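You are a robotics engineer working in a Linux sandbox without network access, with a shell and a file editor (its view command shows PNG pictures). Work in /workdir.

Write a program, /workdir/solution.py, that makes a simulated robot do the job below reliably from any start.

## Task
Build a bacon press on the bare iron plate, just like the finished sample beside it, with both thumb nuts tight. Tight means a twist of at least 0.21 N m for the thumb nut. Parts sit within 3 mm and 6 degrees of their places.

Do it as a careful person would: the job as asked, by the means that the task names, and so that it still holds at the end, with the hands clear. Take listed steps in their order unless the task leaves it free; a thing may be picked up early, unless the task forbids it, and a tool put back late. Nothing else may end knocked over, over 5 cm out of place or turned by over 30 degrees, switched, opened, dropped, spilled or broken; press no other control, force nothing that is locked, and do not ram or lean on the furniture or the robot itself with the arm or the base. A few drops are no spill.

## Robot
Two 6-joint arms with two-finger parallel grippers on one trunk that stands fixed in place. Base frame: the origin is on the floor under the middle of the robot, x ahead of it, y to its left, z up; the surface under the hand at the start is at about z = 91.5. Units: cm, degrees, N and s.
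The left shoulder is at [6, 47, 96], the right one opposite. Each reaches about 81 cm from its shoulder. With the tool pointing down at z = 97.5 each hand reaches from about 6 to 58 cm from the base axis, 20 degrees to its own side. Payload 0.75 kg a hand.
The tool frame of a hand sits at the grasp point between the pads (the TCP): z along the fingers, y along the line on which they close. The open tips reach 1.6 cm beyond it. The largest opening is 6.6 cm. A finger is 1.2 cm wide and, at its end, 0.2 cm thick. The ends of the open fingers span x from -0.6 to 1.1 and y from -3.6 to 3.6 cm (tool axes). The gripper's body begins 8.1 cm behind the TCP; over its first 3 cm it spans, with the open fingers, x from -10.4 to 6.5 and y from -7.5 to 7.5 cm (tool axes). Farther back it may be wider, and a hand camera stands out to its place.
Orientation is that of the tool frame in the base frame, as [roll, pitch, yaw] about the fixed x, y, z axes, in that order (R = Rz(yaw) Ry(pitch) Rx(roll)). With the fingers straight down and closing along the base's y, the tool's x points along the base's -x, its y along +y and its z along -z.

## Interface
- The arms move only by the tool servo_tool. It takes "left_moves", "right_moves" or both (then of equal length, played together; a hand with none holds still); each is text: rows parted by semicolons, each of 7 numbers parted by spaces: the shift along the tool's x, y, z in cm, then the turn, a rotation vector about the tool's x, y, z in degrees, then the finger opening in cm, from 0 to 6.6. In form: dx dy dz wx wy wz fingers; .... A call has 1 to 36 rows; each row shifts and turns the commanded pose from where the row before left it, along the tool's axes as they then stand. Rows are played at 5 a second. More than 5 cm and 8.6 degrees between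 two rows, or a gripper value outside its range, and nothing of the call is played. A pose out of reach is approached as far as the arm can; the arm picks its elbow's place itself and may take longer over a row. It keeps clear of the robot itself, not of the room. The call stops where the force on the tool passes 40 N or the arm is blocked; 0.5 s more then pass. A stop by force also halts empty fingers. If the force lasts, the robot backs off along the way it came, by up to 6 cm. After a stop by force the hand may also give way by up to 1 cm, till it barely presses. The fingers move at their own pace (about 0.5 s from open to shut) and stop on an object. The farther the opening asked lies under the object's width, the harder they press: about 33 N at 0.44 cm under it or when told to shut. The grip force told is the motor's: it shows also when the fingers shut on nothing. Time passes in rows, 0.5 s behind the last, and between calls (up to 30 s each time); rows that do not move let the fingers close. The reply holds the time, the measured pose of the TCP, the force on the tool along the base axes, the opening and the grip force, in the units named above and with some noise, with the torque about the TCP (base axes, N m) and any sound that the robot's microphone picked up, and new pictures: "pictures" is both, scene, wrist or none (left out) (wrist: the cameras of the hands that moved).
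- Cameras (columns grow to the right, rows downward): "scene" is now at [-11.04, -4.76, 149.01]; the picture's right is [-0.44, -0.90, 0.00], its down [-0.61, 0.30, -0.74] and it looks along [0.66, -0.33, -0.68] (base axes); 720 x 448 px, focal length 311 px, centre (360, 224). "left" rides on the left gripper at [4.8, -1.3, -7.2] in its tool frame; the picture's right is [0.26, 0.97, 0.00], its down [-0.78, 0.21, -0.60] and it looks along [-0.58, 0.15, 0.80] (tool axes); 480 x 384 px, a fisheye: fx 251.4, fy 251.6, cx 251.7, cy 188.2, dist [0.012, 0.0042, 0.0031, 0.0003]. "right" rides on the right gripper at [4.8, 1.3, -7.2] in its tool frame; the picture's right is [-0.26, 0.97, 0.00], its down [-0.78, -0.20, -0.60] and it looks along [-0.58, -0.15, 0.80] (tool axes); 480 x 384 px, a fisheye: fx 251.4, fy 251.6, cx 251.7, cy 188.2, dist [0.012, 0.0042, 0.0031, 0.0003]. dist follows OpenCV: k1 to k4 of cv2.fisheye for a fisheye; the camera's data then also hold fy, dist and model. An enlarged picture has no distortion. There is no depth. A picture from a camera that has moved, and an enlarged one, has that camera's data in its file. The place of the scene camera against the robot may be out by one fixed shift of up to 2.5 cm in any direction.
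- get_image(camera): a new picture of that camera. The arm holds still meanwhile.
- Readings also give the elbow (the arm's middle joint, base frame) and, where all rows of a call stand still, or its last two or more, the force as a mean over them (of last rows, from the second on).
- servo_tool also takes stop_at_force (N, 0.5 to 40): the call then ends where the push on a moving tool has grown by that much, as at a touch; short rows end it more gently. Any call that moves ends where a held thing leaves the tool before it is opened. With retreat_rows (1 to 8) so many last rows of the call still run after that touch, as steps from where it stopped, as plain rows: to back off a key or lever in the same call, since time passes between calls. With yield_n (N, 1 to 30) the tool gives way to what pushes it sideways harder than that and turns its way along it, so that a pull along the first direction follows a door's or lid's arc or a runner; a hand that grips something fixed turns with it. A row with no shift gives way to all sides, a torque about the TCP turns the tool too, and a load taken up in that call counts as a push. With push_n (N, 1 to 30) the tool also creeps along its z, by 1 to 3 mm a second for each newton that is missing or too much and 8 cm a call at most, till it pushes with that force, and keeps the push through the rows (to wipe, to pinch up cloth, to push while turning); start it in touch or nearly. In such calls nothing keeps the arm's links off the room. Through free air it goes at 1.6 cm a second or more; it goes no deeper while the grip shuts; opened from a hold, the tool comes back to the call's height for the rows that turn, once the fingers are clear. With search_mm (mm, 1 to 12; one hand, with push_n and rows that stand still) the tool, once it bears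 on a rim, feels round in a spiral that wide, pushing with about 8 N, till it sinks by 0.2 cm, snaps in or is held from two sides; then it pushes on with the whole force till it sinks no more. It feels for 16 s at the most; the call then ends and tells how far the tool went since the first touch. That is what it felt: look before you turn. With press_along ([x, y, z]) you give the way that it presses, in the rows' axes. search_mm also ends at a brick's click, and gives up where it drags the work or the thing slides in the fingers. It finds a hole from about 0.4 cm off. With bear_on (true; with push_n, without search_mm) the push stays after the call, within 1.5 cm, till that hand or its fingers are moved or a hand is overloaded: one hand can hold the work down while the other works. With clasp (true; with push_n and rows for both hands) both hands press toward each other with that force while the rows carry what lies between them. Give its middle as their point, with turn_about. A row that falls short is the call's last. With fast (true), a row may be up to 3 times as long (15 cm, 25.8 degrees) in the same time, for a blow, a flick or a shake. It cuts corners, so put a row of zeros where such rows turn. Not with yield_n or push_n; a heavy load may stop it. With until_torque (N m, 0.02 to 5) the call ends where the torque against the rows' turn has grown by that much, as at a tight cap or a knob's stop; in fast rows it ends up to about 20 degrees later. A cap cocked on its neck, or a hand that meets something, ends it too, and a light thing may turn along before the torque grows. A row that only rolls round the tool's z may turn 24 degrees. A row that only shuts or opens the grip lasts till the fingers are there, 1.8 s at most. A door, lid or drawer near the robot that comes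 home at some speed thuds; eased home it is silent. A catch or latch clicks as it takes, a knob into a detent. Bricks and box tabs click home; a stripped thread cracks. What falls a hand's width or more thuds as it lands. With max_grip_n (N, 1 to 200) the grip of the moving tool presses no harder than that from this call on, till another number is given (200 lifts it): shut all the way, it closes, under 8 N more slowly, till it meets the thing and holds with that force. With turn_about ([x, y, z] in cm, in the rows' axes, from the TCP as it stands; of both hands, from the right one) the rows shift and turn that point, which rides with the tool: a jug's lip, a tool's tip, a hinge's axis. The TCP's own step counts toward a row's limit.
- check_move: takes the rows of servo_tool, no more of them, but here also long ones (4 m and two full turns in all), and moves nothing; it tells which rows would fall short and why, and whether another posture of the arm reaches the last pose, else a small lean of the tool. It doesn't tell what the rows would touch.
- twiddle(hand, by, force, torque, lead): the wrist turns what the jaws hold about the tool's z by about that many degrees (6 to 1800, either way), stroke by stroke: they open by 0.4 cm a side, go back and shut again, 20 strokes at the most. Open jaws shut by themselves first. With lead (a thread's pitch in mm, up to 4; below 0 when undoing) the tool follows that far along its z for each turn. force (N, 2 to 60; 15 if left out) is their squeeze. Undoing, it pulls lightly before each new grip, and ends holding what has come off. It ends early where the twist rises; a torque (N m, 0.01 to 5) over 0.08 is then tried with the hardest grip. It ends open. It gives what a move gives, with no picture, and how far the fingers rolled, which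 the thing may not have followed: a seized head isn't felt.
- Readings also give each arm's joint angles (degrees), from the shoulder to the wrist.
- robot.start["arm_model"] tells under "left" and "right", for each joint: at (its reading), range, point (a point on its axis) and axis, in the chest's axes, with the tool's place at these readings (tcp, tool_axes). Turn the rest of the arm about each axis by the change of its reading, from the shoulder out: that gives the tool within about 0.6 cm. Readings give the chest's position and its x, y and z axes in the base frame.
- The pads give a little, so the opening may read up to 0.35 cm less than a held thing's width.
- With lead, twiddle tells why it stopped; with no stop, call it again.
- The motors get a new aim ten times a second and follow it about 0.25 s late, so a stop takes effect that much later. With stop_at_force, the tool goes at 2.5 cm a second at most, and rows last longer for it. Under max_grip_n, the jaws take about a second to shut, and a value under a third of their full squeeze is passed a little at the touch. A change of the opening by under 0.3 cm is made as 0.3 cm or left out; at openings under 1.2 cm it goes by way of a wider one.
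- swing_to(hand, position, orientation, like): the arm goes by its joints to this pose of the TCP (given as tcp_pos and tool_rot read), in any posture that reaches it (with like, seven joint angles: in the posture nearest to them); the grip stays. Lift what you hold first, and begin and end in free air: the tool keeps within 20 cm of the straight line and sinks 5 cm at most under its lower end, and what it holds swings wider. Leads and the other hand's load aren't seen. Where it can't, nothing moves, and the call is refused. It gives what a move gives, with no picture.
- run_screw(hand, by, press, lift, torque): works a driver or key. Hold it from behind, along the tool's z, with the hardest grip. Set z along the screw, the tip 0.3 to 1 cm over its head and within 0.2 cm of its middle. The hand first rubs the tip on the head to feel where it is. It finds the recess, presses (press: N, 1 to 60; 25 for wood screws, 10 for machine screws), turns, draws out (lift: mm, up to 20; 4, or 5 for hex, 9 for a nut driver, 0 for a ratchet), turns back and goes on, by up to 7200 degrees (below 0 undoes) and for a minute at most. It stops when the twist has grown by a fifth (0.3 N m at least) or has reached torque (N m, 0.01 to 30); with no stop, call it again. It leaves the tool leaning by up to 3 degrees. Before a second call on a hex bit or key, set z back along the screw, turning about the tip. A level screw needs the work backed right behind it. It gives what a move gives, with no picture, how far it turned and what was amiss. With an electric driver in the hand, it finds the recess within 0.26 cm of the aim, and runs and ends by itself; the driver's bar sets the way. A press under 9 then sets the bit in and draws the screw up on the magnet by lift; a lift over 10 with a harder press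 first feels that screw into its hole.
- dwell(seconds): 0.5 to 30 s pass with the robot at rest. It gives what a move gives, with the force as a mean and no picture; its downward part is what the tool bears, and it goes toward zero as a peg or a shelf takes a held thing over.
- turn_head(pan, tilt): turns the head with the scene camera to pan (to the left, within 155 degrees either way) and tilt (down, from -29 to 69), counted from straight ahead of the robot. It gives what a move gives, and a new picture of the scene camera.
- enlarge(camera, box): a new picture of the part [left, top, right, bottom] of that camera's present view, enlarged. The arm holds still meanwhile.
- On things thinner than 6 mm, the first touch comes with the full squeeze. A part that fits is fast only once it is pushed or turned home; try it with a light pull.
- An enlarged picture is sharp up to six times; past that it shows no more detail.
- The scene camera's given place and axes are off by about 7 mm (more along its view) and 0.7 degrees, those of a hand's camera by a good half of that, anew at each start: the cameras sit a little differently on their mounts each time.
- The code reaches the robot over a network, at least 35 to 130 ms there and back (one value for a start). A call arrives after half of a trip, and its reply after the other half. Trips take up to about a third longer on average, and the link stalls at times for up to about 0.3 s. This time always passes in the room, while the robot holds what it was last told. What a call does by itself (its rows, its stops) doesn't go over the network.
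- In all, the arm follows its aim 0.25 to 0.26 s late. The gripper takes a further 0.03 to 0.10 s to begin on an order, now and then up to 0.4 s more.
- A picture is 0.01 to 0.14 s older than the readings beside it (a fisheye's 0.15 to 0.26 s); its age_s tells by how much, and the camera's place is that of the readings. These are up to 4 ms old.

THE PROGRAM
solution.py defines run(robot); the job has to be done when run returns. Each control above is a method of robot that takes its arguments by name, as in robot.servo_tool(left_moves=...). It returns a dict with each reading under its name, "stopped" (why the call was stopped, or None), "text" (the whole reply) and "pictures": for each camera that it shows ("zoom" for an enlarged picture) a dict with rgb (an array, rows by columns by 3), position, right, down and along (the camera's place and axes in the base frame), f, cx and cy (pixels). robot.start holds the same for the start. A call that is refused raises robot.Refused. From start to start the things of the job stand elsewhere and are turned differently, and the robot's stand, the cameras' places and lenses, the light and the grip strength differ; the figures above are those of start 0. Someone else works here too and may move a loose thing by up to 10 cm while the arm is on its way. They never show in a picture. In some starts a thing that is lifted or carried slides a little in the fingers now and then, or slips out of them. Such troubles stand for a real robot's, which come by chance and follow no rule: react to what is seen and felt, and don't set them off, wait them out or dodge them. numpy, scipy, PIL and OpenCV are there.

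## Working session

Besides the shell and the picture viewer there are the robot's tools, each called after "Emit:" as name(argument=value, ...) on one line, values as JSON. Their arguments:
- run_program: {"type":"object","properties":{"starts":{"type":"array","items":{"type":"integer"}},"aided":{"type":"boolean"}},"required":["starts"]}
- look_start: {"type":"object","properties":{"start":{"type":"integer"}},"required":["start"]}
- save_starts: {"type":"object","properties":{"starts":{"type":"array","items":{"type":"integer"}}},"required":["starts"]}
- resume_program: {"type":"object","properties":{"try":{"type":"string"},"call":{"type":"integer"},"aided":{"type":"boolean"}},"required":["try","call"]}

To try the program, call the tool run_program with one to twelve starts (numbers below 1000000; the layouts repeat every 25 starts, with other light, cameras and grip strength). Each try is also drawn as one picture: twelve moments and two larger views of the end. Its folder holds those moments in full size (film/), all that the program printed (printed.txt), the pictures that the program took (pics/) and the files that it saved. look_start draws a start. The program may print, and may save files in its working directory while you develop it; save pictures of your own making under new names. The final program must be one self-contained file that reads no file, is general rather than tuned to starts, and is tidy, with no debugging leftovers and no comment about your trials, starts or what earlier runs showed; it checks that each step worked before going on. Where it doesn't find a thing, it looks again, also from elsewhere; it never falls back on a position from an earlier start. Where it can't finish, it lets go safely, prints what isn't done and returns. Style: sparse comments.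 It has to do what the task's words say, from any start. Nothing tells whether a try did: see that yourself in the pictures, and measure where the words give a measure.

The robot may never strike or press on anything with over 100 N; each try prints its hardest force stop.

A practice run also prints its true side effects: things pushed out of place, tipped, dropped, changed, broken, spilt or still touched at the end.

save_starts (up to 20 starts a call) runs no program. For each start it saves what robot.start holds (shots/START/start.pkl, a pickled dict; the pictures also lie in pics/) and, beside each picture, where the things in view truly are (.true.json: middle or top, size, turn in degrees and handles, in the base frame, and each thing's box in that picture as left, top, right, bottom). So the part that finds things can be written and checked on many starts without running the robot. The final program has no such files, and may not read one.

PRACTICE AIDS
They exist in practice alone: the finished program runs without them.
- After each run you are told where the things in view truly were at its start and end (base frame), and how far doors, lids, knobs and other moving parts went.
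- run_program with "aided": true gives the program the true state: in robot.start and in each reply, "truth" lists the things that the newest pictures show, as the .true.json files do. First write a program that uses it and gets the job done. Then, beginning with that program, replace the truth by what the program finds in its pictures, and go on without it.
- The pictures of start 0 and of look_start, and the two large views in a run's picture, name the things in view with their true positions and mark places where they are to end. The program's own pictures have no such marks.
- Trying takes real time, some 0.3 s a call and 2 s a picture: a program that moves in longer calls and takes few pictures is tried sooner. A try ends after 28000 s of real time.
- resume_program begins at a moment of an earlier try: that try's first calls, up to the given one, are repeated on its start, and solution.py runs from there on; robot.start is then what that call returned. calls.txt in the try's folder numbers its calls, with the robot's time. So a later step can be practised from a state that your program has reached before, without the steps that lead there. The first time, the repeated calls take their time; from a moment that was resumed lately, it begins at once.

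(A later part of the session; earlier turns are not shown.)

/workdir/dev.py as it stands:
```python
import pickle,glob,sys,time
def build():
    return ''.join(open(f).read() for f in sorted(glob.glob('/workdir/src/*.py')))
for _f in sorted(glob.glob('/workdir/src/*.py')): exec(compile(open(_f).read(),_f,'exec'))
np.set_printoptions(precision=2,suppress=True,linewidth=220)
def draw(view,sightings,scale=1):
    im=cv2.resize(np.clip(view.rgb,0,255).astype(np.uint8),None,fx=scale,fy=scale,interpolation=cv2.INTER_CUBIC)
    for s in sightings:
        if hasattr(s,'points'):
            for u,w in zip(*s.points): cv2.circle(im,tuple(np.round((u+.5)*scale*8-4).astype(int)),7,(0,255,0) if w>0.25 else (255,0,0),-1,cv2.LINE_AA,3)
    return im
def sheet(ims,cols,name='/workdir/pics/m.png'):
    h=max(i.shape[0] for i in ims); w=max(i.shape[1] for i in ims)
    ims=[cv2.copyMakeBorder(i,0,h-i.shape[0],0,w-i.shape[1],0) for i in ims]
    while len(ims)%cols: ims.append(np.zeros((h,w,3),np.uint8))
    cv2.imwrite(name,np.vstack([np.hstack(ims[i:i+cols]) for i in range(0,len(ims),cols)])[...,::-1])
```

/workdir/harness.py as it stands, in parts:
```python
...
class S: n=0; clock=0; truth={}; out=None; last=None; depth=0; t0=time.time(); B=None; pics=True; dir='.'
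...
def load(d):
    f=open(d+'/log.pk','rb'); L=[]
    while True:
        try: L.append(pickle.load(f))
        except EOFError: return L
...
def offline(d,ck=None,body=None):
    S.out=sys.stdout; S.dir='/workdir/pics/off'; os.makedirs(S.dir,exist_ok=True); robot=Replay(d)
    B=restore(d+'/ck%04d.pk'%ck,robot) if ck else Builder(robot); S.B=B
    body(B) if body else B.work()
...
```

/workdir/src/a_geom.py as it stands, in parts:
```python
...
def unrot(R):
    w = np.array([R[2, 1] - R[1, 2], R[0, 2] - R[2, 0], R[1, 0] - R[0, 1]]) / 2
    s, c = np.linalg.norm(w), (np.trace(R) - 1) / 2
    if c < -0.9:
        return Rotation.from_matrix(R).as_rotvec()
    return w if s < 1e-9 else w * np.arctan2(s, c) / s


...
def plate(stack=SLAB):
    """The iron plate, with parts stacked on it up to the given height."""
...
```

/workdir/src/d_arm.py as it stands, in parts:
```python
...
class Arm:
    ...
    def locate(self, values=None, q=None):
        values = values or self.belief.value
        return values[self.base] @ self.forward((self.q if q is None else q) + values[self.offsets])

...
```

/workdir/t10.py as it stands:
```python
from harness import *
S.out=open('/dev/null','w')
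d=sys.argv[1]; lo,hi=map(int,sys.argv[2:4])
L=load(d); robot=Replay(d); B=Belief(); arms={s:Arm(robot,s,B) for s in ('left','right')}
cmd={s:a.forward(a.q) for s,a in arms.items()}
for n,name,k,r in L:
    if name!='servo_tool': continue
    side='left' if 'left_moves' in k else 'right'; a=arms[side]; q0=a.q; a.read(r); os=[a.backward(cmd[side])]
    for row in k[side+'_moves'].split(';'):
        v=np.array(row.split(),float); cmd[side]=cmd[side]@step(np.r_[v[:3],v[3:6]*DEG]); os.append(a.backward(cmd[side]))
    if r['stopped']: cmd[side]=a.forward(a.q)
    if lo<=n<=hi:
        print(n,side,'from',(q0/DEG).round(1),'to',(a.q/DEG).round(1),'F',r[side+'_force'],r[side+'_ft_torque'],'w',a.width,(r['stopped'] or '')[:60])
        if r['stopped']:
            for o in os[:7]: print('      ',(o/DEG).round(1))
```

```bash
cd /workdir; python3 t10.py runs/016_start1 58 66 | cut -c1-200; python3 t10.py runs/016_start7 184 191 | cut -c1-200; python3 t10.py runs/016_start16 324 329 | cut -c1-200;  python3 t10.py runs/016_start12 261 268 | cut -c1-200; tail -5 runs/016_start12/dev.txt | cut -c1-200
```

```text
58 right from [ 46.6  39.4  60.6  36.   49.6 -52.6] to [ 47.4  43.7  56.2  35.2  49.  -51.3] F [-14.2, -16.2, -0.7] [-0.11, 0.24, 0.13] w 6.56 
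60 right from [ 47.4  43.7  56.2  35.2  49.  -51.3] to [ 47.8  45.4  54.2  35.   48.9 -50.6] F [-14.7, -16.1, 0.1] [-0.19, 0.12, 0.17] w 6.56 
61 right from [ 47.8  45.4  54.2  35.   48.9 -50.6] to [ 47.8  45.5  54.1  35.1  48.9 -50.7] F [-14.0, -15.3, 0.2] [-0.2, -0.06, -0.01] w 5.19 
62 right from [ 47.8  45.5  54.1  35.1  48.9 -50.7] to [ 47.9  44.4  55.6  34.1  49.4 -50.1] F [-16.0, -19.5, -4.0] [-0.05, 0.08, -0.08] w 5.19 stopped in row 4 (right hand): the force on the tool pas
       [ 47.8  45.6  54.1  35.6  48.3 -51.1]
       [ 47.8  43.   54.6  35.3  48.8 -50.8]
       [ 47.8  40.3  55.2  35.   49.2 -50.5]
       [ 47.8  38.9  56.5  34.9  49.4 -50.4]
       [ 47.8  37.4  57.6  34.8  49.6 -50.2]
       [ 47.8  36.1  58.8  34.6  49.9 -49.9]
       [ 47.8  36.1  58.8  34.6  49.9 -49.9]
63 right from [ 47.9  44.4  55.6  34.1  49.4 -50.1] to [ 47.8  43.5  56.9  33.9  49.7 -50.2] F [-16.5, -18.5, -5.2] [-0.01, -0.02, -0.07] w 5.19 stopped in row 4 (right hand): the force on the tool pa
       [ 47.9  44.4  55.6  34.1  49.4 -50.1]
       [ 47.9  41.5  56.3  33.9  49.6 -49.9]
       [ 47.9  38.5  57.1  33.8  49.9 -49.7]
       [ 47.9  36.4  58.8  33.6  50.3 -49.3]
       [ 47.9  34.3  60.2  33.3  50.9 -48.8]
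       [ 47.9  32.4  61.5  32.9  51.5 -48.3]
       [ 47.9  30.4  62.6  32.5  52.2 -47.7]
64 right from [ 47.8  43.5  56.9  33.9  49.7 -50.2] to [ 47.8  42.3  58.8  33.7  49.8 -50.3] F [-14.8, -17.0, -2.6] [-0.13, 0.0, -0.08] w 5.19 stopped in row 4 (right hand): the force on the tool pass
       [ 47.8  43.5  56.9  33.9  49.7 -50.2]
       [ 47.8  40.5  57.7  33.7  50.1 -49.9]
       [ 47.8  37.5  58.4  33.5  50.4 -49.6]
       [ 47.8  35.3  60.   33.2  51.  -49.1]
       [ 47.8  33.1  61.4  32.8  51.6 -48.6]
       [ 47.8  31.   62.6  32.4  52.4 -47.9]
       [ 47.8  29.   63.6  32.   53.3 -47.2]
65 right from [ 47.8  42.3  58.8  33.7  49.8 -50.3] to [ 47.8  41.4  60.2  33.2  50.1 -50.2] F [-10.4, -12.4, -1.9] [-0.28, 0.26, 0.07] w 5.19 stopped in row 4 (right hand): the force on the tool pass
       [ 47.8  42.3  58.8  33.7  49.8 -50.3]
       [ 47.8  39.4  59.4  33.5  50.2 -50. ]
       [ 47.8  36.5  60.1  33.3  50.6 -49.7]
       [ 47.8  34.3  61.5  32.9  51.2 -49.2]
       [ 47.8  32.2  62.7  32.5  52.  -48.5]
       [ 47.8  30.2  63.7  32.1  52.9 -47.8]
       [ 47.8  28.3  64.6  31.6  53.8 -47.1]
66 right from [ 47.8  41.4  60.2  33.2  50.1 -50.2] to [ 47.8  40.6  61.2  32.8  50.5 -50.1] F [-5.1, -5.0, -0.8] [-0.31, 0.27, 0.11] w 5.19 stopped in row 4 (right hand): the force on the tool passed
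       [ 47.8  41.4  60.2  33.2  50.1 -50.2]
       [ 47.8  38.5  60.7  33.   50.5 -49.9]
       [ 47.8  35.6  61.3  32.8  50.9 -49.5]
       [ 47.8  33.6  62.5  32.4  51.7 -48.9]
       [ 47.8  31.6  63.6  32.   52.5 -48.2]
       [ 47.8  29.6  64.5  31.5  53.5 -47.5]
       [ 47.8  27.8  65.2  31.1  54.5 -46.7]
184 right from [ 48.2  38.8  57.5   7.5  74.3 136.9] to [ 48.3  38.7  57.7   7.2  74.2 138. ] F [-7.8, -7.3, -0.8] [0.34, 0.01, -0.05] w 6.6 
185 right from [ 48.3  38.7  57.7   7.2  74.2 138. ] to [ 48.1  38.8  57.2   6.8  74.8 137. ] F [-4.0, -3.5, 1.8] [-0.15, 0.25, -0.01] w 6.58 
186 right from [ 48.1  38.8  57.2   6.8  74.8 137. ] to [ 48.1  38.9  57.    6.9  74.9 137. ] F [-13.6, -15.0, -0.4] [0.32, -0.37, -0.07] w 5.17 
187 right from [ 48.1  38.9  57.    6.9  74.9 137. ] to [ 48.   37.   60.    6.6  75.6 137.1] F [-11.5, -12.8, -0.7] [0.02, 0.03, 0.0] w 5.17 stopped in row 4 (right hand): the force on the tool passe
       [ 48.   39.2  57.1   6.5  74.5 136.9]
       [ 48.   34.4  58.2   6.5  75.2 137.2]
       [ 48.   32.8  59.6   6.5  75.4 137.3]
       [ 48.   31.3  60.8   6.2  75.7 137.3]
       [ 48.   29.8  62.    6.2  76.1 137.4]
       [ 48.   29.8  62.    6.2  76.1 137.4]
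188 right from [ 48.   37.   60.    6.6  75.6 137.1] to [ 48.   35.9  61.7   5.9  76.7 137.5] F [-15.3, -16.8, -5.3] [-0.05, -0.07, -0.09] w 5.17 stopped in row 4 (right hand): the force on the tool p
       [ 48.   37.   60.    6.6  75.6 137.1]
       [ 48.   32.1  61.1   5.9  76.5 137.4]
       [ 48.   30.1  62.3   5.8  77.3 137.6]
       [ 48.   28.2  63.4   5.8  78.2 137.8]
       [ 48.   26.3  64.2   5.8  79.2 137.9]
       [ 48.   24.5  65.    5.7  80.3 138.1]
       [ 48.   22.8  65.5   5.7  81.5 138.3]
189 right from [ 48.   35.9  61.7   5.9  76.7 137.5] to [ 48.   34.6  63.6   5.4  78.4 137.8] F [-7.8, -8.8, -4.3] [-0.3, 0.23, 0.01] w 5.17 stopped in row 4 (right hand): the force on the tool passed
       [ 48.   35.9  61.7   5.9  76.7 137.5]
       [ 48.   31.1  62.6   5.2  77.7 137.9]
       [ 48.   29.2  63.7   5.2  78.6 138. ]
       [ 48.   27.4  64.6   5.1  79.5 138.2]
       [ 48.1  25.6  65.3   5.1  80.6 138.4]
       [ 48.1  23.8  65.9   5.1  81.8 138.6]
       [ 48.1  22.2  66.4   5.   83.  138.8]
190 right from [ 48.   34.6  63.6   5.4  78.4 137.8] to [ 48.   17.5  66.4   4.5  92.2 139.8] F [2.2, 1.8, -13.7] [0.19, -0.15, 0.04] w 5.17 
191 right from [ 48.   17.5  66.4   4.5  92.2 139.8] to [ -0.9 -17.3  83.8  -2.2 115.1   0.7] F [10.6, 1.5, 2.2] [0.01, -0.28, 0.0] w 5.17 
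324 left from [-14.6   2.6 116.4 -36.3  59.3  95. ] to [-15.1   3.1 116.8 -36.3  58.3  94.4] F [-1.7, 7.3, 15.0] [0.27, 0.7, -0.48] w 5.22 
325 left from [-15.1   3.1 116.8 -36.3  58.3  94.4] to [-15.1   3.1 116.7 -36.3  58.3  94.4] F [-14.2, 11.0, 12.6] [0.06, 0.62, -0.26] w 5.28 
326 left from [-15.1   3.1 116.7 -36.3  58.3  94.4] to [-15.1   3.1 116.8 -36.4  58.   94.3] F [-1.7, 13.0, 27.2] [0.2, 1.31, -0.59] w 5.34 
327 left from [-15.1   3.1 116.8 -36.4  58.   94.3] to [-15.1   3.  117.  -36.4  57.7  94.1] F [-1.7, 11.0, 28.9] [0.33, 1.42, -0.65] w 5.34 
328 left from [-15.1   3.  117.  -36.4  57.7  94.1] to [-15.3   2.8 117.2 -36.4  57.9  93.7] F [-3.1, 1.2, 0.3] [-0.1, 0.21, -0.09] w 4.53 stopped in row 1 (left hand): the force on the tool passed i
       [-15.9   4.5 117.8 -35.7  55.7  94.3]
       [-15.9   4.5 117.8 -35.7  55.7  94.3]
329 left from [-15.3   2.8 117.2 -36.4  57.9  93.7] to [-15.3   2.7 117.1 -36.3  57.8  93.7] F [-3.8, 0.9, -1.4] [-0.05, -0.11, 0.1] w 6.15 
261 right from [ 34.3  16.9  70.6   0.1  94.3 -80.6] to [ 34.4  16.2  72.6  -0.   92.3 -80.4] F [15.1, 11.5, 2.5] [-0.02, 0.46, 0.06] w 5.18 
262 right from [ 34.4  16.2  72.6  -0.   92.3 -80.4] to [ 34.4  16.6  73.5  -0.   91.5 -80.3] F [-0.9, 0.6, 2.1] [-0.17, 0.39, 0.07] w 5.18 
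264 right from [ 34.4  16.6  73.5  -0.   91.5 -80.3] to [ 35.2  15.9  79.5  -1.9  84.2 -79.2] F [-3.0, -1.7, -5.2] [0.06, -0.34, 0.03] w 4.9 stopped in row 11 (right hand): the force on the tool passe
       [ 34.5  17.6  72.5  -0.6  92.4 -80.2]
       [ 34.7  18.1  72.8  -1.2  91.7 -80.1]
       [ 34.8  18.2  73.8  -1.4  90.7 -80. ]
       [ 34.9  18.3  74.8  -1.6  89.7 -79.9]
       [ 35.   18.4  75.8  -1.8  88.7 -79.7]
       [ 35.1  18.5  76.7  -2.   87.7 -79.6]
       [ 35.2  18.6  77.6  -2.3  86.7 -79.4]
  File "/workdir/src/h_build.py", line 287, in work
    raise Hopeless('too many setbacks')
dev.Hopeless: too many setbacks

 264 345.1 end real 675
```

```bash
cd /workdir; awk '$1>=213 && $1<=264' runs/016_start12/dev.txt | cut -c1-200 | head -60
```

```text
 213 296.0  see weight OK 0.90 0.64 sd [0.15 0.15 0.35] d [ 0.01  0.   -0.  ] [ 0.  -0.   0.1] true [ 39.4 -61.6  94.6] err [ 1.06 -0.41 -0.03] yaw 0.5 tilt 1/0.6
 213 296.0 mount weight[ 40.5 -62. ] 0 1.20 1.98
 213 296.0  thread weight[ 40.5 -62. ] 0 f
 214 302.1   go r 25 [ 39.07 -27.62 106.36] miss [ 0.13 -0.08  0.89] [ 0.5 -0.6 -0.9 -1.3  0.5  1.2] F [14.  8. -1.] w 5.18
 215 302.1   see weight OK 0.82 0.63 sd [0.09 0.09 0.31] d [0.   0.01 0.01] [ 0.5 -0.1  0.2] true [ 38.1 -27.8 105.2] err [ 1.33 -0.09 -0.02] yaw -0.4 tilt 1/1.2
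 216 302.1   see plate OK 0.72 0.22 sd [0.47 0.66 0.64] d [ 0.08 -0.04 -0.11] [0.  0.3 0.3] true [ 42.  -22.4  96.9] err [ 1.35 -0.24  0.05] yaw -0.7 tilt 0/0.0
 217 302.1   see tip OK 0.63 1.00 sd [0.13 0.15 0.21] d [ 0.07 -0.04  0.02] [0.  0.  0.1] 
 218 302.1   see tip OK 0.59 0.90 sd [0.07 0.13 0.19] d [-0.    0.    0.01] [ 0. -0. -0.] 
 219 304.5   go r 3 [ 37.9  -24.99 106.35] miss [ 0.14 -0.21  0.88] [ 0.3 -1.  -0.4 -1.2 -0.1  0.9] F [-11.  -9. -11.] w 5.18
 220 304.5   see plate OK 0.80 0.20 sd [0.1  0.09 0.14] d [-0.02 -0.06 -0.08] [ 0.   0.1 -0. ] true [ 42.  -22.4  96.9] err [ 1.37 -0.16  0.05] yaw -0.8 tilt 0/0.0
 221 304.5   see tip OK 0.68 1.00 sd [0.07 0.09 0.13] d [ 0.    0.01 -0.01] [ 0. -0. -0.] 
 222 306.6   go r 4 [ 43.33 -22.43 105.86] miss [ 0.1  -0.17  0.39] [ 0.  -0.2 -0.5 -0.6  0.4  0.2] F [-14.  -7. -13.] w 5.18
 223 306.6   see plate FAIL 0.93 0.13 sd [0.11 0.1  0.14] d [0. 0. 0.] [0. 0. 0.] true [ 42.  -22.4  96.9] err [ 1.37 -0.17  0.05] yaw -0.8 tilt 0/0.0
 224 308.0   go r 2 [ 43.32 -22.32 105.42] miss [ 0.08 -0.05  0.46] [ 0.1 -0.2 -0.6 -0.6  0.4  0.1] F [17. 11.  1.] w 5.18
 225 309.4   go r 3 [ 43.36 -22.43 104.65] miss [ 0.13 -0.16  0.08] [-0.  -0.1 -0.  -0.5 -0.1 -0. ] F [18. 12. -0.] w 5.18
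 226 310.3   go r 1 [ 43.32 -22.38 104.57] miss [ 0.08 -0.1   0.01] [-0.1 -0.1  0.2 -0.3 -0.3  0.3] F [16. 11. -2.] w 5.18
 227 311.3   go r 1 [ 43.16 -22.21 104.52] miss [-0.07  0.06 -0.04] [ 0.1 -0.   0.1  0.1 -0.1  0.2] F [12.  7. -5.] w 5.18
 228 312.3   go r 1 [ 43.19 -22.33 104.62] miss [-0.04 -0.06  0.05] [-0.  -0.  -0.1  0.   0.3  0.1] F [ 5.  4. -8.] w 5.18
 229 313.8   go r 4 [ 43.27 -22.31 104.34] miss [ 0.03 -0.05  0.48] [ 0.  -0.3 -0.4 -0.2  0.3  0.2] F [-4. -4.  0.] w 5.18
 230 315.6   go r 5 [ 43.3  -22.32 104.33] miss [ 0.06 -0.06  1.11] [ 0.  -0.6 -1.2 -0.2  0.8  0.2] F [ 5.  3. 20.] w 5.18
 231 315.6   see weight OK 0.67 0.63 sd [0.09 0.08 0.31] d [-0.    0.   -0.01] [-0.3  0.1 -0.1] true [ 42.3 -22.4 103. ] err [ 1.34 -0.18  0.11] yaw 0.0 tilt 1/1.2
 232 316.8   go r 1 [ 43.21 -22.3  105.55] miss [-0.05 -0.04  0.07] [ 0.1 -0.1 -0.  -0.2  0.1 -0. ] F [-15. -11. -14.] w 5.18
 233 318.7   go r 5 [ 38.93 -27.49 105.6 ] miss [ 0.02 -0.12  0.12] [-0.1 -0.3  0.1 -0.2 -0.1 -0.1] F [15.  9. -0.] w 5.18
 234 318.7   see weight OK 0.81 0.63 sd [0.09 0.08 0.31] d [-0.   -0.    0.01] [ 0.4 -0.2  0.1] true [ 38.  -27.6 104.2] err [ 1.26 -0.17  0.2 ] yaw -0.6 tilt 0/0.2
 235 318.7   see plate OK 0.69 0.27 sd [0.14 0.13 0.17] d [-0.01  0.03  0.  ] [0.  0.1 0. ] true [ 42.  -22.4  96.9] err [ 1.35 -0.16  0.05] yaw -0.8 tilt 0/0.0
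 236 318.7   see tip OK 0.69 1.00 sd [0.09 0.08 0.13] d [ 0.03 -0.01  0.03] [-0.  0.  0.] 
 237 318.7   see tip OK 0.54 1.00 sd [0.05 0.08 0.11] d [0.   0.01 0.02] [-0. -0. -0.] 
 238 321.1   go r 3 [ 37.67 -24.59 105.43] miss [-0.06  0.02 -0.05] [ 0.1 -0.2  0.3 -0.1 -0.3  0.2] F [-11.  -9. -14.] w 5.18
 239 321.1   see plate OK 0.84 0.23 sd [0.08 0.08 0.1 ] d [-0.02  0.01  0.  ] [ 0.   0.1 -0. ] true [ 42.  -22.4  96.9] err [ 1.35 -0.14  0.05] yaw -0.8 tilt 0/0.0
 240 321.1   see tip OK 0.70 1.00 sd [0.06 0.07 0.1 ] d [ 0.   -0.01  0.01] [-0.  0.  0.] 
 241 323.2   go r 4 [ 43.29 -22.57 105.45] miss [ 0.06 -0.34 -0.01] [-0.2 -0.2  0.4 -0.5 -0.  -0.2] F [-16.  -9. -16.] w 5.18
 242 323.2   see plate FAIL 0.93 0.12 sd [0.11 0.09 0.12] d [0. 0. 0.] [0. 0. 0.] true [ 42.  -22.4  96.9] err [ 1.36 -0.14  0.05] yaw -0.8 tilt 0/0.0
 243 324.6   go r 2 [ 43.18 -22.28 105.03] miss [-0.05 -0.04  0.06] [ 0.1 -0.2  0.2 -0.1 -0.   0. ] F [15. 10. -1.] w 5.18
 244 325.8   go r 2 [ 43.22 -22.26 104.62] miss [-0.   -0.03  0.06] [-0.  -0.  -0.1 -0.   0.1 -0.1] F [16. 10. -1.] w 5.18
 245 327.4   go r 4 [ 43.35 -22.11 104.24] miss [0.12 0.12 0.38] [-0.   0.  -0.7  0.1  0.2  0.2] F [ 6.  5. 15.] w 5.18
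 246 329.1   go r 5 [ 43.32 -22.13 104.25] miss [0.09 0.1  1.04] [ 0.  -0.8 -0.8  0.   0.1  0.3] F [11.  9. 14.] w 5.18
 247 329.1   see weight OK 0.68 0.63 sd [0.09 0.08 0.31] d [ 0.   -0.   -0.01] [-0.5  0.3 -0.1] true [ 42.3 -22.2 103. ] err [ 1.34 -0.17  0.05] yaw -0.1 tilt 2/1.9
 248 330.4   go r 1 [ 43.32 -22.2  105.36] miss [ 0.08  0.04 -0.11] [ 0.1  0.2 -0.1 -0.2 -0.   0. ] F [-15. -10. -14.] w 5.18
 249 332.3   go r 5 [ 38.93 -27.42 105.45] miss [ 0.04 -0.07 -0.02] [-0.2  0.   0.   0.2 -0.  -0.2] F [14. 10. -1.] w 5.18
 250 332.3   see weight OK 0.82 0.63 sd [0.09 0.08 0.31] d [-0.   -0.    0.01] [ 0.3 -0.2  0.1] true [ 37.9 -27.5 104.2] err [ 1.34 -0.16  0.1 ] yaw 0.3 tilt 0/0.6
 251 332.3   see plate OK 0.68 0.29 sd [0.14 0.13 0.16] d [-0.02  0.01 -0.  ] [ 0.   0.1 -0. ] true [ 42.  -22.4  96.9] err [ 1.35 -0.14  0.05] yaw -0.8 tilt 0/0.0
 252 332.3   see tip OK 0.69 1.00 sd [0.08 0.07 0.12] d [ 0.01 -0.01  0.02] [-0.  0.  0.] 
 253 332.3   see tip OK 0.55 1.00 sd [0.05 0.07 0.1 ] d [-0.    0.    0.02] [-0. -0. -0.] 
 254 334.6   go r 3 [ 37.79 -24.59 105.57] miss [ 0.06 -0.    0.1 ] [ 0.2 -0.1 -0.1 -0.5 -0.1  0.2] F [-12.  -9. -13.] w 5.18
 255 334.6   see plate OK 0.84 0.22 sd [0.08 0.07 0.09] d [ 0.    0.01 -0.01] [ 0.  0. -0.] true [ 42.  -22.4  96.9] err [ 1.35 -0.14  0.05] yaw -0.8 tilt 0/0.0
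 256 334.6   see tip OK 0.71 1.00 sd [0.06 0.06 0.09] d [ 0.    0.01 -0.01] [ 0. -0. -0.] 
 257 336.7   go r 4 [ 43.15 -22.28 105.45] miss [-0.07 -0.04 -0.01] [ 0.  -0.2  0.3 -0.  -0.1  0.2] F [-15. -10. -15.] w 5.18
 258 336.7   see plate FAIL 0.93 0.13 sd [0.1  0.09 0.12] d [0. 0. 0.] [0. 0. 0.] true [ 42.  -22.4  96.9] err [ 1.35 -0.14  0.05] yaw -0.8 tilt 0/0.0
 259 338.1   go r 2 [ 43.14 -22.25 105.04] miss [ 0.03 -0.01  0.08] [-0.1  0.  -0.2  0.1  0.1 -0.1] F [16. 11. -0.] w 5.18
 260 339.3   go r 2 [ 43.09 -22.2  104.59] miss [-0.02  0.03  0.03] [ 0.  -0.  -0.   0.   0.  -0.1] F [17. 11.  1.] w 5.18
 261 340.6   go r 3 [ 43.05 -22.22 104.12] miss [-0.05  0.02  0.25] [ 0.1 -0.6  0.4 -0.1 -0.5  0. ] F [15. 12.  2.] w 5.18
 262 342.2   go r 4 [ 43.08 -22.2  103.28] miss [-0.03  0.03  0.06] [ 0.1 -0.1  0.  -0.1 -0.   0.1] F [-1.  1.  2.] w 5.18
 263 342.2   see weight OK 0.70 0.64 sd [0.09 0.08 0.31] d [ 0.01  0.01 -0.01] [-0.3 -3.2  0.1] true [ 42.1 -22.3 102. ] err [ 1.33 -0.2   0.09] yaw -0.7 tilt 3/3.2
 264 345.1  STOPPED stopped in row 11 (right hand): the force on the tool passed its limit at 40 N (the readings are from after the stop); the commanded pose is now the measured one
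 264 345.1  go r 15 [ 43.28 -22.01 100.75] miss [0.08 0.13 6.2 ] [-0.4 -4.  -5.9  1.2  6.7 -1.1] F [-3. -2. -5.] w 4.9
 264 345.1 PRINT Setback: the right arm stopped (stopped in row 11 (right hand): the force on the tool passed its limit at 40 N (the readings are from after the stop); the commanded pose is now the me
 264 345.1 Traceback (most recent call last):
 264 345.1 end real 675
```

```bash
cd /workdir; awk '$1>=204 && $1<=270' runs/016_start21/dev.txt | grep -v "see tip" | cut -c1-180 | head -70
```

```text
 204 250.2   see shield OK 0.80 0.67 sd [0.11 0.09 0.31] d [ 0.   -0.01 -0.01] [-0.5 -0.1 -0.1] true [ 42.4 -32.  104.2] err [0.87 0.16 0.1 ] yaw 1.0 tilt 2/0.7
 205 250.2   see plate OK 0.73 0.33 sd [0.38 0.4  0.19] d [0.28 0.3  0.01] [ 0.  -0.   0.2] true [ 48.5 -33.9  96.9] err [0.98 0.   0.05] yaw 1.0 tilt 0/0.0
 208 253.5   go r 8 [ 53.06 -36.53 105.81] miss [-0.07 -0.02 -0.01] [-0.1 -0.2  0.3  0.3 -0.1 -0.1] F [-19.  -1.  -9.] w 3.56
 209 253.5   see plate OK 0.69 0.25 sd [0.14 0.13 0.14] d [-0.    0.07  0.03] [ 0.1  0.1 -0.3] true [ 48.5 -33.9  96.9] err [0.9  0.02 0.05] yaw 0.8 tilt 0/0.0
 211 255.3   go r 3 [ 49.39 -33.71 105.84] miss [0.08 0.15 0.01] [-0.   0.3 -0.3  0.4  0.1 -0.4] F [19.  3.  5.] w 3.56
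 212 255.3   see plate FAIL 0.91 0.15 sd [0.1  0.09 0.12] d [0. 0. 0.] [0. 0. 0.] true [ 48.5 -33.9  96.9] err [0.86 0.02 0.05] yaw 0.7 tilt 0/0.0
 213 256.9   go r 3 [ 49.32 -33.86 104.55] miss [ 0.01 -0.01 -0.07] [ 0.   0.   0.1 -0.  -0.1  0. ] F [19.  2.  4.] w 3.56
 214 257.8   go r 1 [ 49.33 -33.88 104.26] miss [ 0.02 -0.02  0.03] [ 0.  -0.1  0.1 -0.1 -0.2  0.2] F [17.  2.  4.] w 3.56
 215 259.2   go r 3 [ 49.29 -33.73 103.71] miss [-0.02  0.13  0.18] [ 0.   0.  -0.3  0.3  0.3 -0. ] F [-0. -1.  3.] w 3.56
 216 260.8   go r 4 [ 49.32 -33.78 103.58] miss [0.01 0.08 0.71] [-0.1 -0.4 -0.7  0.5  0.5 -0.2] F [ 9.  2. 18.] w 3.56
 217 260.8   see shield OK 0.82 0.67 sd [0.1  0.09 0.31] d [-0.03  0.    0.01] [ 0.5  0.4 -0. ] true [ 48.4 -33.7 102.1] err [ 0.94  0.06 -0.11] yaw 0.9 tilt 2/0.3
 218 262.2   go r 2 [ 49.38 -33.83 105.68] miss [ 0.09  0.01 -0.14] [ 0.   0.3 -0.2 -0.   0.   0.2] F [-15.  -2.  -9.] w 3.56
 219 264.0   go r 5 [ 42.85 -31.87 105.69] miss [-0.04 -0.03 -0.13] [-0.  -0.2  0.5  0.  -0.4 -0.3] F [15.  2.  4.] w 3.56
 220 264.0   see shield OK 0.79 0.67 sd [0.1  0.09 0.31] d [-0.04  0.01  0.01] [ 1.4  0.1 -0. ] true [ 41.9 -31.8 104.1] err [0.97 0.02 0.03] yaw 0.8 tilt 2/1.0
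 221 264.0   see plate OK 0.75 0.33 sd [0.15 0.13 0.17] d [-0.05 -0.05  0.03] [-0.1  0.1  0. ] true [ 48.5 -33.9  96.9] err [0.87 0.03 0.05] yaw 0.7 tilt 0/0.0
 224 267.4   go r 8 [ 52.59 -36.16 106.01] miss [-0.15  0.16  0.19] [ 0.1 -0.3  0.1  0.2  0.1  0.2] F [-20.  -1. -10.] w 3.56
 225 267.4   see plate OK 0.70 0.25 sd [0.12 0.11 0.13] d [ 0.01  0.   -0.  ] [ 0.   0.  -0.1] true [ 48.5 -33.9  96.9] err [0.88 0.04 0.05] yaw 0.7 tilt 0/0.0
 227 269.3   go r 3 [ 49.36 -33.77 105.69] miss [ 0.1   0.02 -0.11] [-0.   0.5 -0.5  0.1  0.4  0.1] F [19.  3.  5.] w 3.56
 228 269.3   see plate FAIL 0.90 0.15 sd [0.1  0.08 0.12] d [0. 0. 0.] [0. 0. 0.] true [ 48.5 -33.9  96.9] err [0.87 0.04 0.05] yaw 0.7 tilt 0/0.0
 229 270.8   go r 3 [ 49.33 -33.81 104.52] miss [ 0.07 -0.01 -0.09] [-0.  -0.   0.2 -0.  -0.4 -0.1] F [18.  3.  4.] w 3.56
 230 271.8   go r 1 [ 49.26 -33.73 104.26] miss [0.   0.06 0.05] [ 0.1 -0.1  0.1  0.  -0.2  0. ] F [18.  3.  4.] w 3.56
 231 272.7   go r 1 [ 49.25 -33.86 104.25] miss [-0.   -0.07  0.04] [-0.1 -0.1  0.   0.   0.  -0.1] F [ 9.  2. -1.] w 3.56
 232 273.6   go r 1 [ 49.24 -33.89 104.27] miss [-0.01 -0.09  0.06] [-0.1 -0.  -0.1  0.   0.2 -0.1] F [ 6.  0. -2.] w 3.56
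 233 274.6   go r 1 [ 49.24 -33.87 104.28] miss [-0.01 -0.08  0.07] [-0.1  0.  -0.2  0.   0.3 -0.2] F [ 6.  1. -2.] w 3.56
 234 276.1   go r 4 [ 49.19 -33.68 103.57] miss [-0.07  0.12  0.06] [ 0.2 -0.2  0.2 -0.  -0.2 -0.2] F [ 4. -0.  6.] w 3.56
 235 277.5   go r 3 [ 49.25 -33.67 103.55] miss [-0.01  0.13  0.69] [-0.  -0.5 -0.5  0.5  0.3 -0.1] F [ 9.  0. 18.] w 3.56
 236 277.5   see shield OK 0.81 0.66 sd [0.1  0.09 0.31] d [-0.02 -0.    0.01] [-0.6  0.3  0. ] true [ 48.4 -33.7 102.1] err [ 0.91  0.13 -0.14] yaw 0.8 tilt 4/1.4
 237 278.9   go r 2 [ 49.18 -33.77 105.87] miss [-0.1   0.02  0.07] [ 0.1 -0.1  0.  -0.   0.1  0.2] F [-17.  -3.  -9.] w 3.56
 238 280.8   go r 5 [ 42.85 -31.76 105.81] miss [-0.02  0.05  0.01] [ 0.1 -0.3  0.3 -0.  -0.5  0.3] F [15.  3.  3.] w 3.56
 239 280.8   see shield OK 0.80 0.66 sd [0.1  0.09 0.31] d [-0.01 -0.    0.  ] [-0.2 -0.  -0. ] true [ 42.  -31.7 104.3] err [ 0.88  0.02 -0.04] yaw 0.4 tilt 3/0.6
 240 280.8   see plate OK 0.77 0.32 sd [0.15 0.13 0.17] d [-0.    0.01 -0.03] [0.  0.  0.1] true [ 48.5 -33.9  96.9] err [0.88 0.04 0.05] yaw 0.7 tilt 0/0.0
 243 284.2   go r 8 [ 52.7  -36.28 105.78] miss [-0.03 -0.02 -0.02] [-0.1  0.2 -0.2  0.2  0.4 -0.1] F [-19.  -1. -10.] w 3.56
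 244 284.2   see plate OK 0.67 0.25 sd [0.12 0.11 0.13] d [ 0.03 -0.03  0.03] [-0.1 -0.  -0. ] true [ 48.5 -33.9  96.9] err [0.89 0.04 0.05] yaw 0.7 tilt 0/0.0
 246 286.0   go r 3 [ 49.26 -33.73 105.67] miss [-0.03  0.05 -0.12] [ 0.1 -0.1  0.4 -0.1 -0.4  0.2] F [18.  3.  5.] w 3.56
 247 286.0   see plate FAIL 0.89 0.15 sd [0.1  0.08 0.12] d [0. 0. 0.] [0. 0. 0.] true [ 48.5 -33.9  96.9] err [0.89 0.04 0.05] yaw 0.6 tilt 0/0.0
 248 287.6   go r 3 [ 49.19 -33.75 104.73] miss [0.02 0.03 0.13] [ 0.1 -0.  -0.2 -0.1  0.1  0.1] F [18.  3.  4.] w 3.56
 249 288.7   go r 2 [ 49.2  -33.74 104.36] miss [0.03 0.03 0.16] [ 0.   0.  -0.4 -0.   0.3 -0. ] F [16.  3.  5.] w 3.56
 250 290.3   go r 4 [ 49.2  -33.78 103.64] miss [ 0.02 -0.    0.14] [ 0.  -0.1 -0.1 -0.1  0.  -0. ] F [17.  2.  4.] w 3.56
 251 291.8   go r 4 [ 49.23 -33.75 103.49] miss [0.06 0.02 0.65] [-0.1 -0.6 -0.3  0.2 -0.  -0.2] F [ 8.  1. 18.] w 3.56
 252 291.8   see shield OK 0.81 0.66 sd [0.1  0.09 0.31] d [ 0.   -0.    0.01] [-0.5 -0.1  0. ] true [ 48.3 -33.7 102. ] err [ 0.93  0.04 -0.02] yaw 0.7 tilt 3/1.5
 253 293.2   go r 2 [ 49.25 -33.82 105.8 ] miss [-0.05 -0.05  0.01] [-0.1 -0.1  0.2  0.1 -0.1 -0.1] F [-16.  -2.  -9.] w 3.56
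 254 295.2   go r 5 [ 42.87 -31.85 105.72] miss [-0.03 -0.07 -0.07] [-0.1 -0.1  0.3  0.  -0.2 -0.1] F [11.  3.  2.] w 3.56
 255 295.2   see shield OK 0.80 0.66 sd [0.1  0.09 0.31] d [-0.01  0.   -0.01] [ 0.5  0.  -0. ] true [ 41.9 -31.8 104.2] err [ 0.96  0.05 -0.02] yaw 0.5 tilt 2/0.3
 256 295.2   see plate OK 0.76 0.34 sd [0.15 0.13 0.17] d [ 0.01  0.   -0.02] [0.  0.  0.1] true [ 48.5 -33.9  96.9] err [0.89 0.04 0.05] yaw 0.7 tilt 0/0.0
 259 298.5   go r 8 [ 52.71 -35.97 105.92] miss [-0.04  0.28  0.13] [ 0.4  0.2 -0.6 -0.1  0.5  0.3] F [-19.  -1.  -9.] w 3.56
 260 298.5   see plate OK 0.66 0.24 sd [0.12 0.11 0.13] d [ 0.01 -0.01  0.01] [-0. -0. -0.] true [ 48.5 -33.9  96.9] err [0.89 0.05 0.05] yaw 0.6 tilt 0/0.0
 262 300.6   go r 3 [ 49.35 -33.83 105.67] miss [ 0.06 -0.06 -0.12] [-0.1  0.4 -0.4  0.   0.4 -0.1] F [19.  2.  6.] w 3.56
 263 300.6   see plate FAIL 0.89 0.15 sd [0.1  0.08 0.12] d [0. 0. 0.] [0. 0. 0.] true [ 48.5 -33.9  96.9] err [0.88 0.05 0.05] yaw 0.6 tilt 0/0.0
 264 302.1   go r 3 [ 49.3  -33.92 104.55] miss [ 0.01 -0.03 -0.04] [-0.  -0.1  0.2 -0.1 -0.2 -0.4] F [17.  3.  3.] w 3.56
 265 303.0   go r 1 [ 49.34 -33.9  104.16] miss [ 0.05 -0.01 -0.03] [ 0.  -0.2  0.3 -0.1 -0.5  0. ] F [19.  2.  4.] w 3.56
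 266 304.0   go r 1 [ 49.27 -33.88 104.19] miss [-0.01  0.01 -0.  ] [-0.   0.  -0.   0.1  0.   0. ] F [ 0.  0. -8.] w 3.56
 267 305.3   go r 3 [ 49.28 -33.89 103.68] miss [-0.01 -0.    0.19] [ 0.1 -0.2 -0.1 -0.2  0.1  0.1] F [-2.  0.  2.] w 3.56
 268 306.9   go r 4 [ 49.37 -33.92 102.99] miss [ 0.08 -0.03  0.15] [ 0.  -0.1 -0.2 -0.2 -0.1  0.1] F [3. 0. 4.] w 3.56
 269 306.9   see shield OK 0.83 0.62 sd [0.1  0.09 0.31] d [0.02 0.   0.01] [-0.1  0.1  0. ] true [ 48.4 -33.9 101.5] err [ 0.98  0.1  -0.06] yaw 0.5 tilt 3/0.6
 270 309.5  go r 8 [ 49.38 -33.85  98.97] miss [ 0.08 -0.05  0.19] [-0.  -0.2 -0.1 -0.2 -0.1  0.2] F [2. 0. 4.] w 3.56
 270 309.5  let_go right T[0.  0.  5.1] [0.08 0.08 0.1  0.02 0.02 0.02] plate[ 49.4 -33.9]
```

```bash
cd /workdir; python3 - <<'E'
from harness import *
L=load('runs/016_start12')
last=None
for n,name,k,r in L:
    if 259<=n and r.get('truth'):
        g=[(t['centre'],t['tilt'],t['yaw']) for t in r['truth'] if 'weight' in t['name']]+[(t['centre'],t['yaw'],t['tilt']) for t in r['truth'] if 'plate' in t['name']]
        if g!=last: print(n,name,g)
        last=g
print(r['text'])
E
tail -12 runs/016_start12/printed.txt | cut -c1-200; python3 - <<'E'
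import cv2,glob
fs=sorted(glob.glob('/workdir/runs/016_start12/film/*')); print(fs[-3:])
E
```

```text
259 servo_tool [([42.1, -22.3, 103.8], 0, -67.0), ([42.0, -22.4, 96.9], -66.0, 0)]
260 servo_tool [([42.1, -22.3, 103.4], 0, -66.0), ([42.0, -22.4, 96.9], -66.0, 0)]
261 servo_tool [([42.1, -22.3, 102.9], 1, -67.0), ([42.0, -22.4, 96.9], -66.0, 0)]
262 servo_tool [([42.1, -22.3, 102.0], 3, -66.0), ([42.0, -22.4, 96.9], -66.0, 0)]
264 servo_tool [([42.3, -22.1, 101.0], 1, -66.0), ([42.2, -22.3, 96.9], -66.0, 0)]
clock: 345.1
left_tcp_pos: [29.16, 47.6, 118.31]
left_tool_rot: [179.1, -2.3, -177.2]
left_force: [-1.2, -0.1, 0.0]
left_ft_torque: [-0.01, -0.02, 0.02]
left_gripper_width: 6.57
left_grasp_force: 0.0
left_joint angles: [-0.8, -17.9, 0.0, 84.6, -0.9, 115.7, 1.6]
left_elbow: [2.42, 47.01, 126.4]
right_tcp_pos: [42.29, -22.18, 100.46]
right_tool_rot: [-179.2, -1.8, -65.4]
right_force: [-3.0, -1.7, -5.2]
right_ft_torque: [0.06, -0.34, 0.03]
right_gripper_width: 4.9
right_grasp_force: 32.3
right_joint angles: [35.2, 15.9, 0.0, 79.5, -2.0, 84.2, -79.2]
right_elbow: [17.4, -39.0, 123.18]
right joints allow a turn about the tool's z of: [250.0, -90.0]
chest position: [0.0, -0.01, 96.01]
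chest axes: [[1.0, 0.0, 0.0], [0.0, 1.0, 0.0], [0.0, 0.0, 1.0]]
head pan, tilt: [-9.9, 45.1]
stops so far: 6, the hardest at 40 N
stopped in row 11 (right hand): the force on the tool passed its limit at 40 N (the readings are from after the stop); the commanded pose is now the measured one
Setback: the right arm stopped (stopped in row 4 (right hand): the force on the tool passed its limit at 40 N 
Setback: the right arm stopped (stopped in row 4 (right hand): the force on the tool passed its limit at 40 N 
Setback: the right arm stopped (stopped in row 4 (right hand): the force on the tool passed its limit at 40 N 
Setback: the right arm stopped (stopped in row 4 (right hand): the force on the tool passed its limit at 40 N 
Setback: the right arm stopped (stopped in row 4 (right hand): the force on the tool passed its limit at 40 N 
Setback: the right arm stopped (stopped in row 11 (right hand): the force on the tool passed its limit at 40 N
                           ~~~~~~^^
  File "/workdir/src/h_build.py", line 287, in work
    raise Hopeless('too many setbacks')
dev.Hopeless: too many setbacks

['/workdir/runs/016_start12/film/09_246s.png', '/workdir/runs/016_start12/film/10_307s.png', '/workdir/runs/016_start12/film/11_345s.png']
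```

```bash
cd /workdir; cat > t11.py <<'E'
from harness import *
import harness
f=Arm.follow
def follow(self,path,*a,**k):
    r=f(self,path,*a,**k)
    B=S.B
    if self.held and S.n>int(sys.argv[3]):
        P=inv(B.plate.locate())
        goal=P@self.locate(q=path[-1])@B.belief.value[self.held]; now=P@self.held.locate()
        print('     REL goal',goal[:3,3],'now',now[:3,3],'inhand',B.belief.value[self.held][:3,3], unrot(now[:3,:3])/DEG)
    return r
Arm.follow=follow
try: offline(sys.argv[1],int(sys.argv[2]))
except SystemExit as e: print(e)
E
python3 t11.py runs/016_start12 198 221 2>&1 | awk '/ 222 /{p=1} p' | head -34 | cut -c1-190
```

```text
 222 306.6   go r 4 [ 43.33 -22.43 105.86] miss [ 0.1  -0.17  0.39] [ 0.  -0.2 -0.5 -0.6  0.4  0.2] F [-14.  -7. -13.] w 5.18
     REL goal [-0.  -0.  12.2] now [-0.21 -0.03 12.6 ] inhand [0.32 0.02 1.77] [-0.41  0.57 -0.23]
 223 306.6   see plate FAIL 0.93 0.13 sd [0.11 0.1  0.14] d [0. 0. 0.] [0. 0. 0.] true [ 42.  -22.4  96.9] err [ 1.37 -0.17  0.05] yaw -0.8 tilt 0/0.0
 224 308.0   go r 2 [ 43.32 -22.32 105.42] miss [ 0.08 -0.05  0.46] [ 0.1 -0.2 -0.6 -0.6  0.4  0.1] F [17. 11.  1.] w 5.18
     REL goal [-0.  -0.  11.7] now [-0.09 -0.07 12.16] inhand [0.32 0.02 1.77] [-0.5   0.47 -0.02]
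 225 309.4   go r 3 [ 43.36 -22.43 104.65] miss [ 0.13 -0.16  0.08] [-0.  -0.1 -0.  -0.5 -0.1 -0. ] F [18. 12. -0.] w 5.18
     REL goal [-0.   0.  11.3] now [-0.21 -0.06 11.39] inhand [0.32 0.02 1.77] [-0.4   0.48 -0.01]
 226 310.3   go r 1 [ 43.32 -22.38 104.57] miss [ 0.08 -0.1   0.01] [-0.1 -0.1  0.2 -0.3 -0.3  0.3] F [16. 11. -2.] w 5.18
     REL goal [-0.   0.  11.3] now [-0.14 -0.04 11.31] inhand [0.32 0.02 1.77] [-0.5   0.17 -0.4 ]
 227 311.3   go r 1 [ 43.16 -22.21 104.52] miss [-0.07  0.06 -0.04] [ 0.1 -0.   0.1  0.1 -0.1  0.2] F [12.  7. -5.] w 5.18
     REL goal [-0.   0.  11.3] now [ 0.08  0.04 11.26] inhand [0.32 0.02 1.77] [-0.39  0.07 -0.1 ]
 228 312.3   go r 1 [ 43.19 -22.33 104.62] miss [-0.04 -0.06  0.05] [-0.  -0.  -0.1  0.   0.3  0.1] F [ 5.  4. -8.] w 5.18
     REL goal [-0.   0.  11.3] now [-0.04  0.07 11.35] inhand [0.32 0.02 1.77] [-0.29  0.08 -0.11]
 229 313.8   go r 4 [ 43.27 -22.31 104.34] miss [ 0.03 -0.05  0.48] [ 0.  -0.3 -0.4 -0.2  0.3  0.2] F [-4. -4.  0.] w 5.18
     REL goal [-0.  -0.  10.6] now [-0.06 -0.02 11.08] inhand [0.32 0.02 1.77] [-0.49  0.07 -0.2 ]
 230 315.6   go r 5 [ 43.3  -22.32 104.33] miss [ 0.06 -0.06  1.11] [ 0.  -0.6 -1.2 -0.2  0.8  0.2] F [ 5.  3. 20.] w 5.18
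     REL goal [-0.   -0.    9.95] now [-0.08 -0.06 11.06] inhand [0.32 0.02 1.77] [-0.99  0.06 -0.19]
 231 315.6   see weight OK 0.67 0.63 sd [0.09 0.08 0.31] d [-0.    0.   -0.01] [-0.3  0.1 -0.1] true [ 42.3 -22.4 103. ] err [ 1.34 -0.18  0.11] yaw 0.0 tilt 1/1.2
 232 316.8   go r 1 [ 43.21 -22.3  105.55] miss [-0.05 -0.04  0.07] [ 0.1 -0.1 -0.  -0.2  0.1 -0. ] F [-15. -11. -14.] w 5.18
     REL goal [-0.  -0.  12.2] now [-0.02  0.06 12.28] inhand [0.32 0.03 1.78] [-0.    0.22  0.1 ]
 233 318.7   go r 5 [ 38.93 -27.49 105.6 ] miss [ 0.02 -0.12  0.12] [-0.1 -0.3  0.1 -0.2 -0.1 -0.1] F [15.  9. -0.] w 5.18
     REL goal [-2.98  6.01 12.2 ] now [-3.1   6.03 12.32] inhand [0.32 0.03 1.78] [-0.29  0.13  0.05]
 234 318.7   see weight OK 0.81 0.63 sd [0.09 0.08 0.31] d [-0.   -0.    0.01] [ 0.4 -0.2  0.1] true [ 38.  -27.6 104.2] err [ 1.26 -0.17  0.2 ] yaw -0.6 tilt 0/0.2
 235 318.7   see plate OK 0.69 0.27 sd [0.14 0.13 0.17] d [-0.01  0.03  0.  ] [0.  0.1 0. ] true [ 42.  -22.4  96.9] err [ 1.35 -0.16  0.05] yaw -0.8 tilt 0/0.0
 236 318.7   see tip OK 0.69 1.00 sd [0.09 0.08 0.13] d [ 0.03 -0.01  0.03] [-0.  0.  0.] 
 237 318.7   see tip OK 0.54 1.00 sd [0.05 0.08 0.11] d [0.   0.01 0.02] [-0. -0. -0.] 
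 238 321.1   go r 3 [ 37.67 -24.59 105.43] miss [-0.06  0.02 -0.05] [ 0.1 -0.2  0.3 -0.1 -0.3  0.2] F [-11.  -9. -14.] w 5.18
     REL goal [-0.01  6.   12.21] now [ 0.04  6.03 12.17] inhand [0.33 0.03 1.76] [ 0.24 -0.16  0.03]
 239 321.1   see plate OK 0.84 0.23 sd [0.08 0.08 0.1 ] d [-0.02  0.01  0.  ] [ 0.   0.1 -0. ] true [ 42.  -22.4  96.9] err [ 1.35 -0.14  0.05] yaw -0.8 tilt 0/0.0
 240 321.1   see tip OK 0.70 1.00 sd [0.06 0.07 0.1 ] d [ 0.   -0.01  0.01] [-0.  0.  0.] 
 241 323.2   go r 4 [ 43.29 -22.57 105.45] miss [ 0.06 -0.34 -0.01] [-0.2 -0.2  0.4 -0.5 -0.  -0.2] F [-16.  -9. -16.] w 5.18
     REL goal [-0.  -0.  12.2] now [-0.35  0.08 12.2 ] inhand [0.33 0.03 1.76] [-0.    0.54  0.03]
 242 323.2   see plate FAIL 0.93 0.12 sd [0.11 0.09 0.12] d [0. 0. 0.] [0. 0. 0.] true [ 42.  -22.4  96.9] err [ 1.36 -0.14  0.05] yaw -0.8 tilt 0/0.0
 243 324.6   go r 2 [ 43.18 -22.28 105.03] miss [-0.05 -0.04  0.06] [ 0.1 -0.2  0.2 -0.1 -0.   0. ] F [15. 10. -1.] w 5.18
```

```bash
cd /workdir; cat >> t11.py <<'E'
E
sed -i 's/^Arm.follow=follow/Arm.follow=follow\ng=Arm.picture\ndef picture(self,*a):\n    q=self.q; r=g(self,*a); B=S.B\n    if self.held and S.n>int(sys.argv[3]): print("     PIC dq",(self.q-q)\/DEG,(inv(B.plate.locate())@self.held.locate())[:3,3],B.plate.locate()[:3,3],self.held.locate()[:3,3],[(t["name"],t["centre"],t["size"]) for t in S.truth if "plate" in t["name"] or "weight" in t["name"]])\n    return r\nArm.picture=picture/' t11.py; python3 t11.py runs/016_start12 198 221 2>&1 | awk '/ 229 /{p=1} p' | head -9 | cut -c1-330
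```

```text
 229 313.8   go r 4 [ 43.27 -22.31 104.34] miss [ 0.03 -0.05  0.48] [ 0.  -0.3 -0.4 -0.2  0.3  0.2] F [-4. -4.  0.] w 5.18
     REL goal [-0.  -0.  10.6] now [-0.06 -0.02 11.08] inhand [0.32 0.02 1.77] [-0.49  0.07 -0.2 ]
 230 315.6   go r 5 [ 43.3  -22.32 104.33] miss [ 0.06 -0.06  1.11] [ 0.  -0.6 -1.2 -0.2  0.8  0.2] F [ 5.  3. 20.] w 5.18
     REL goal [-0.   -0.    9.95] now [-0.08 -0.06 11.06] inhand [0.32 0.02 1.77] [-0.99  0.06 -0.19]
     PIC dq [-0.11  0.48 -0.63  0.03  0.25 -0.16] [-0.12 -0.26 11.02] [ 43.37 -22.57  91.5 ] [ 43.65 -22.58 102.52] [('bacon press plate', [42.0, -22.4, 96.9], [17.0, 9.5, 10.9]), ('press weight', [42.3, -22.4, 103.0], [13.5, 5.2, 1.2])]
 231 315.6   see weight OK 0.67 0.63 sd [0.09 0.08 0.31] d [-0.    0.   -0.01] [-0.3  0.1 -0.1] true [ 42.3 -22.4 103. ] err [ 1.34 -0.18  0.11] yaw 0.0 tilt 1/1.2
 232 316.8   go r 1 [ 43.21 -22.3  105.55] miss [-0.05 -0.04  0.07] [ 0.1 -0.1 -0.  -0.2  0.1 -0. ] F [-15. -11. -14.] w 5.18
     REL goal [-0.  -0.  12.2] now [-0.02  0.06 12.28] inhand [0.32 0.03 1.78] [-0.    0.22  0.1 ]
 233 318.7   go r 5 [ 38.93 -27.49 105.6 ] miss [ 0.02 -0.12  0.12] [-0.1 -0.3  0.1 -0.2 -0.1 -0.1] F [15.  9. -0.] w 5.18
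```

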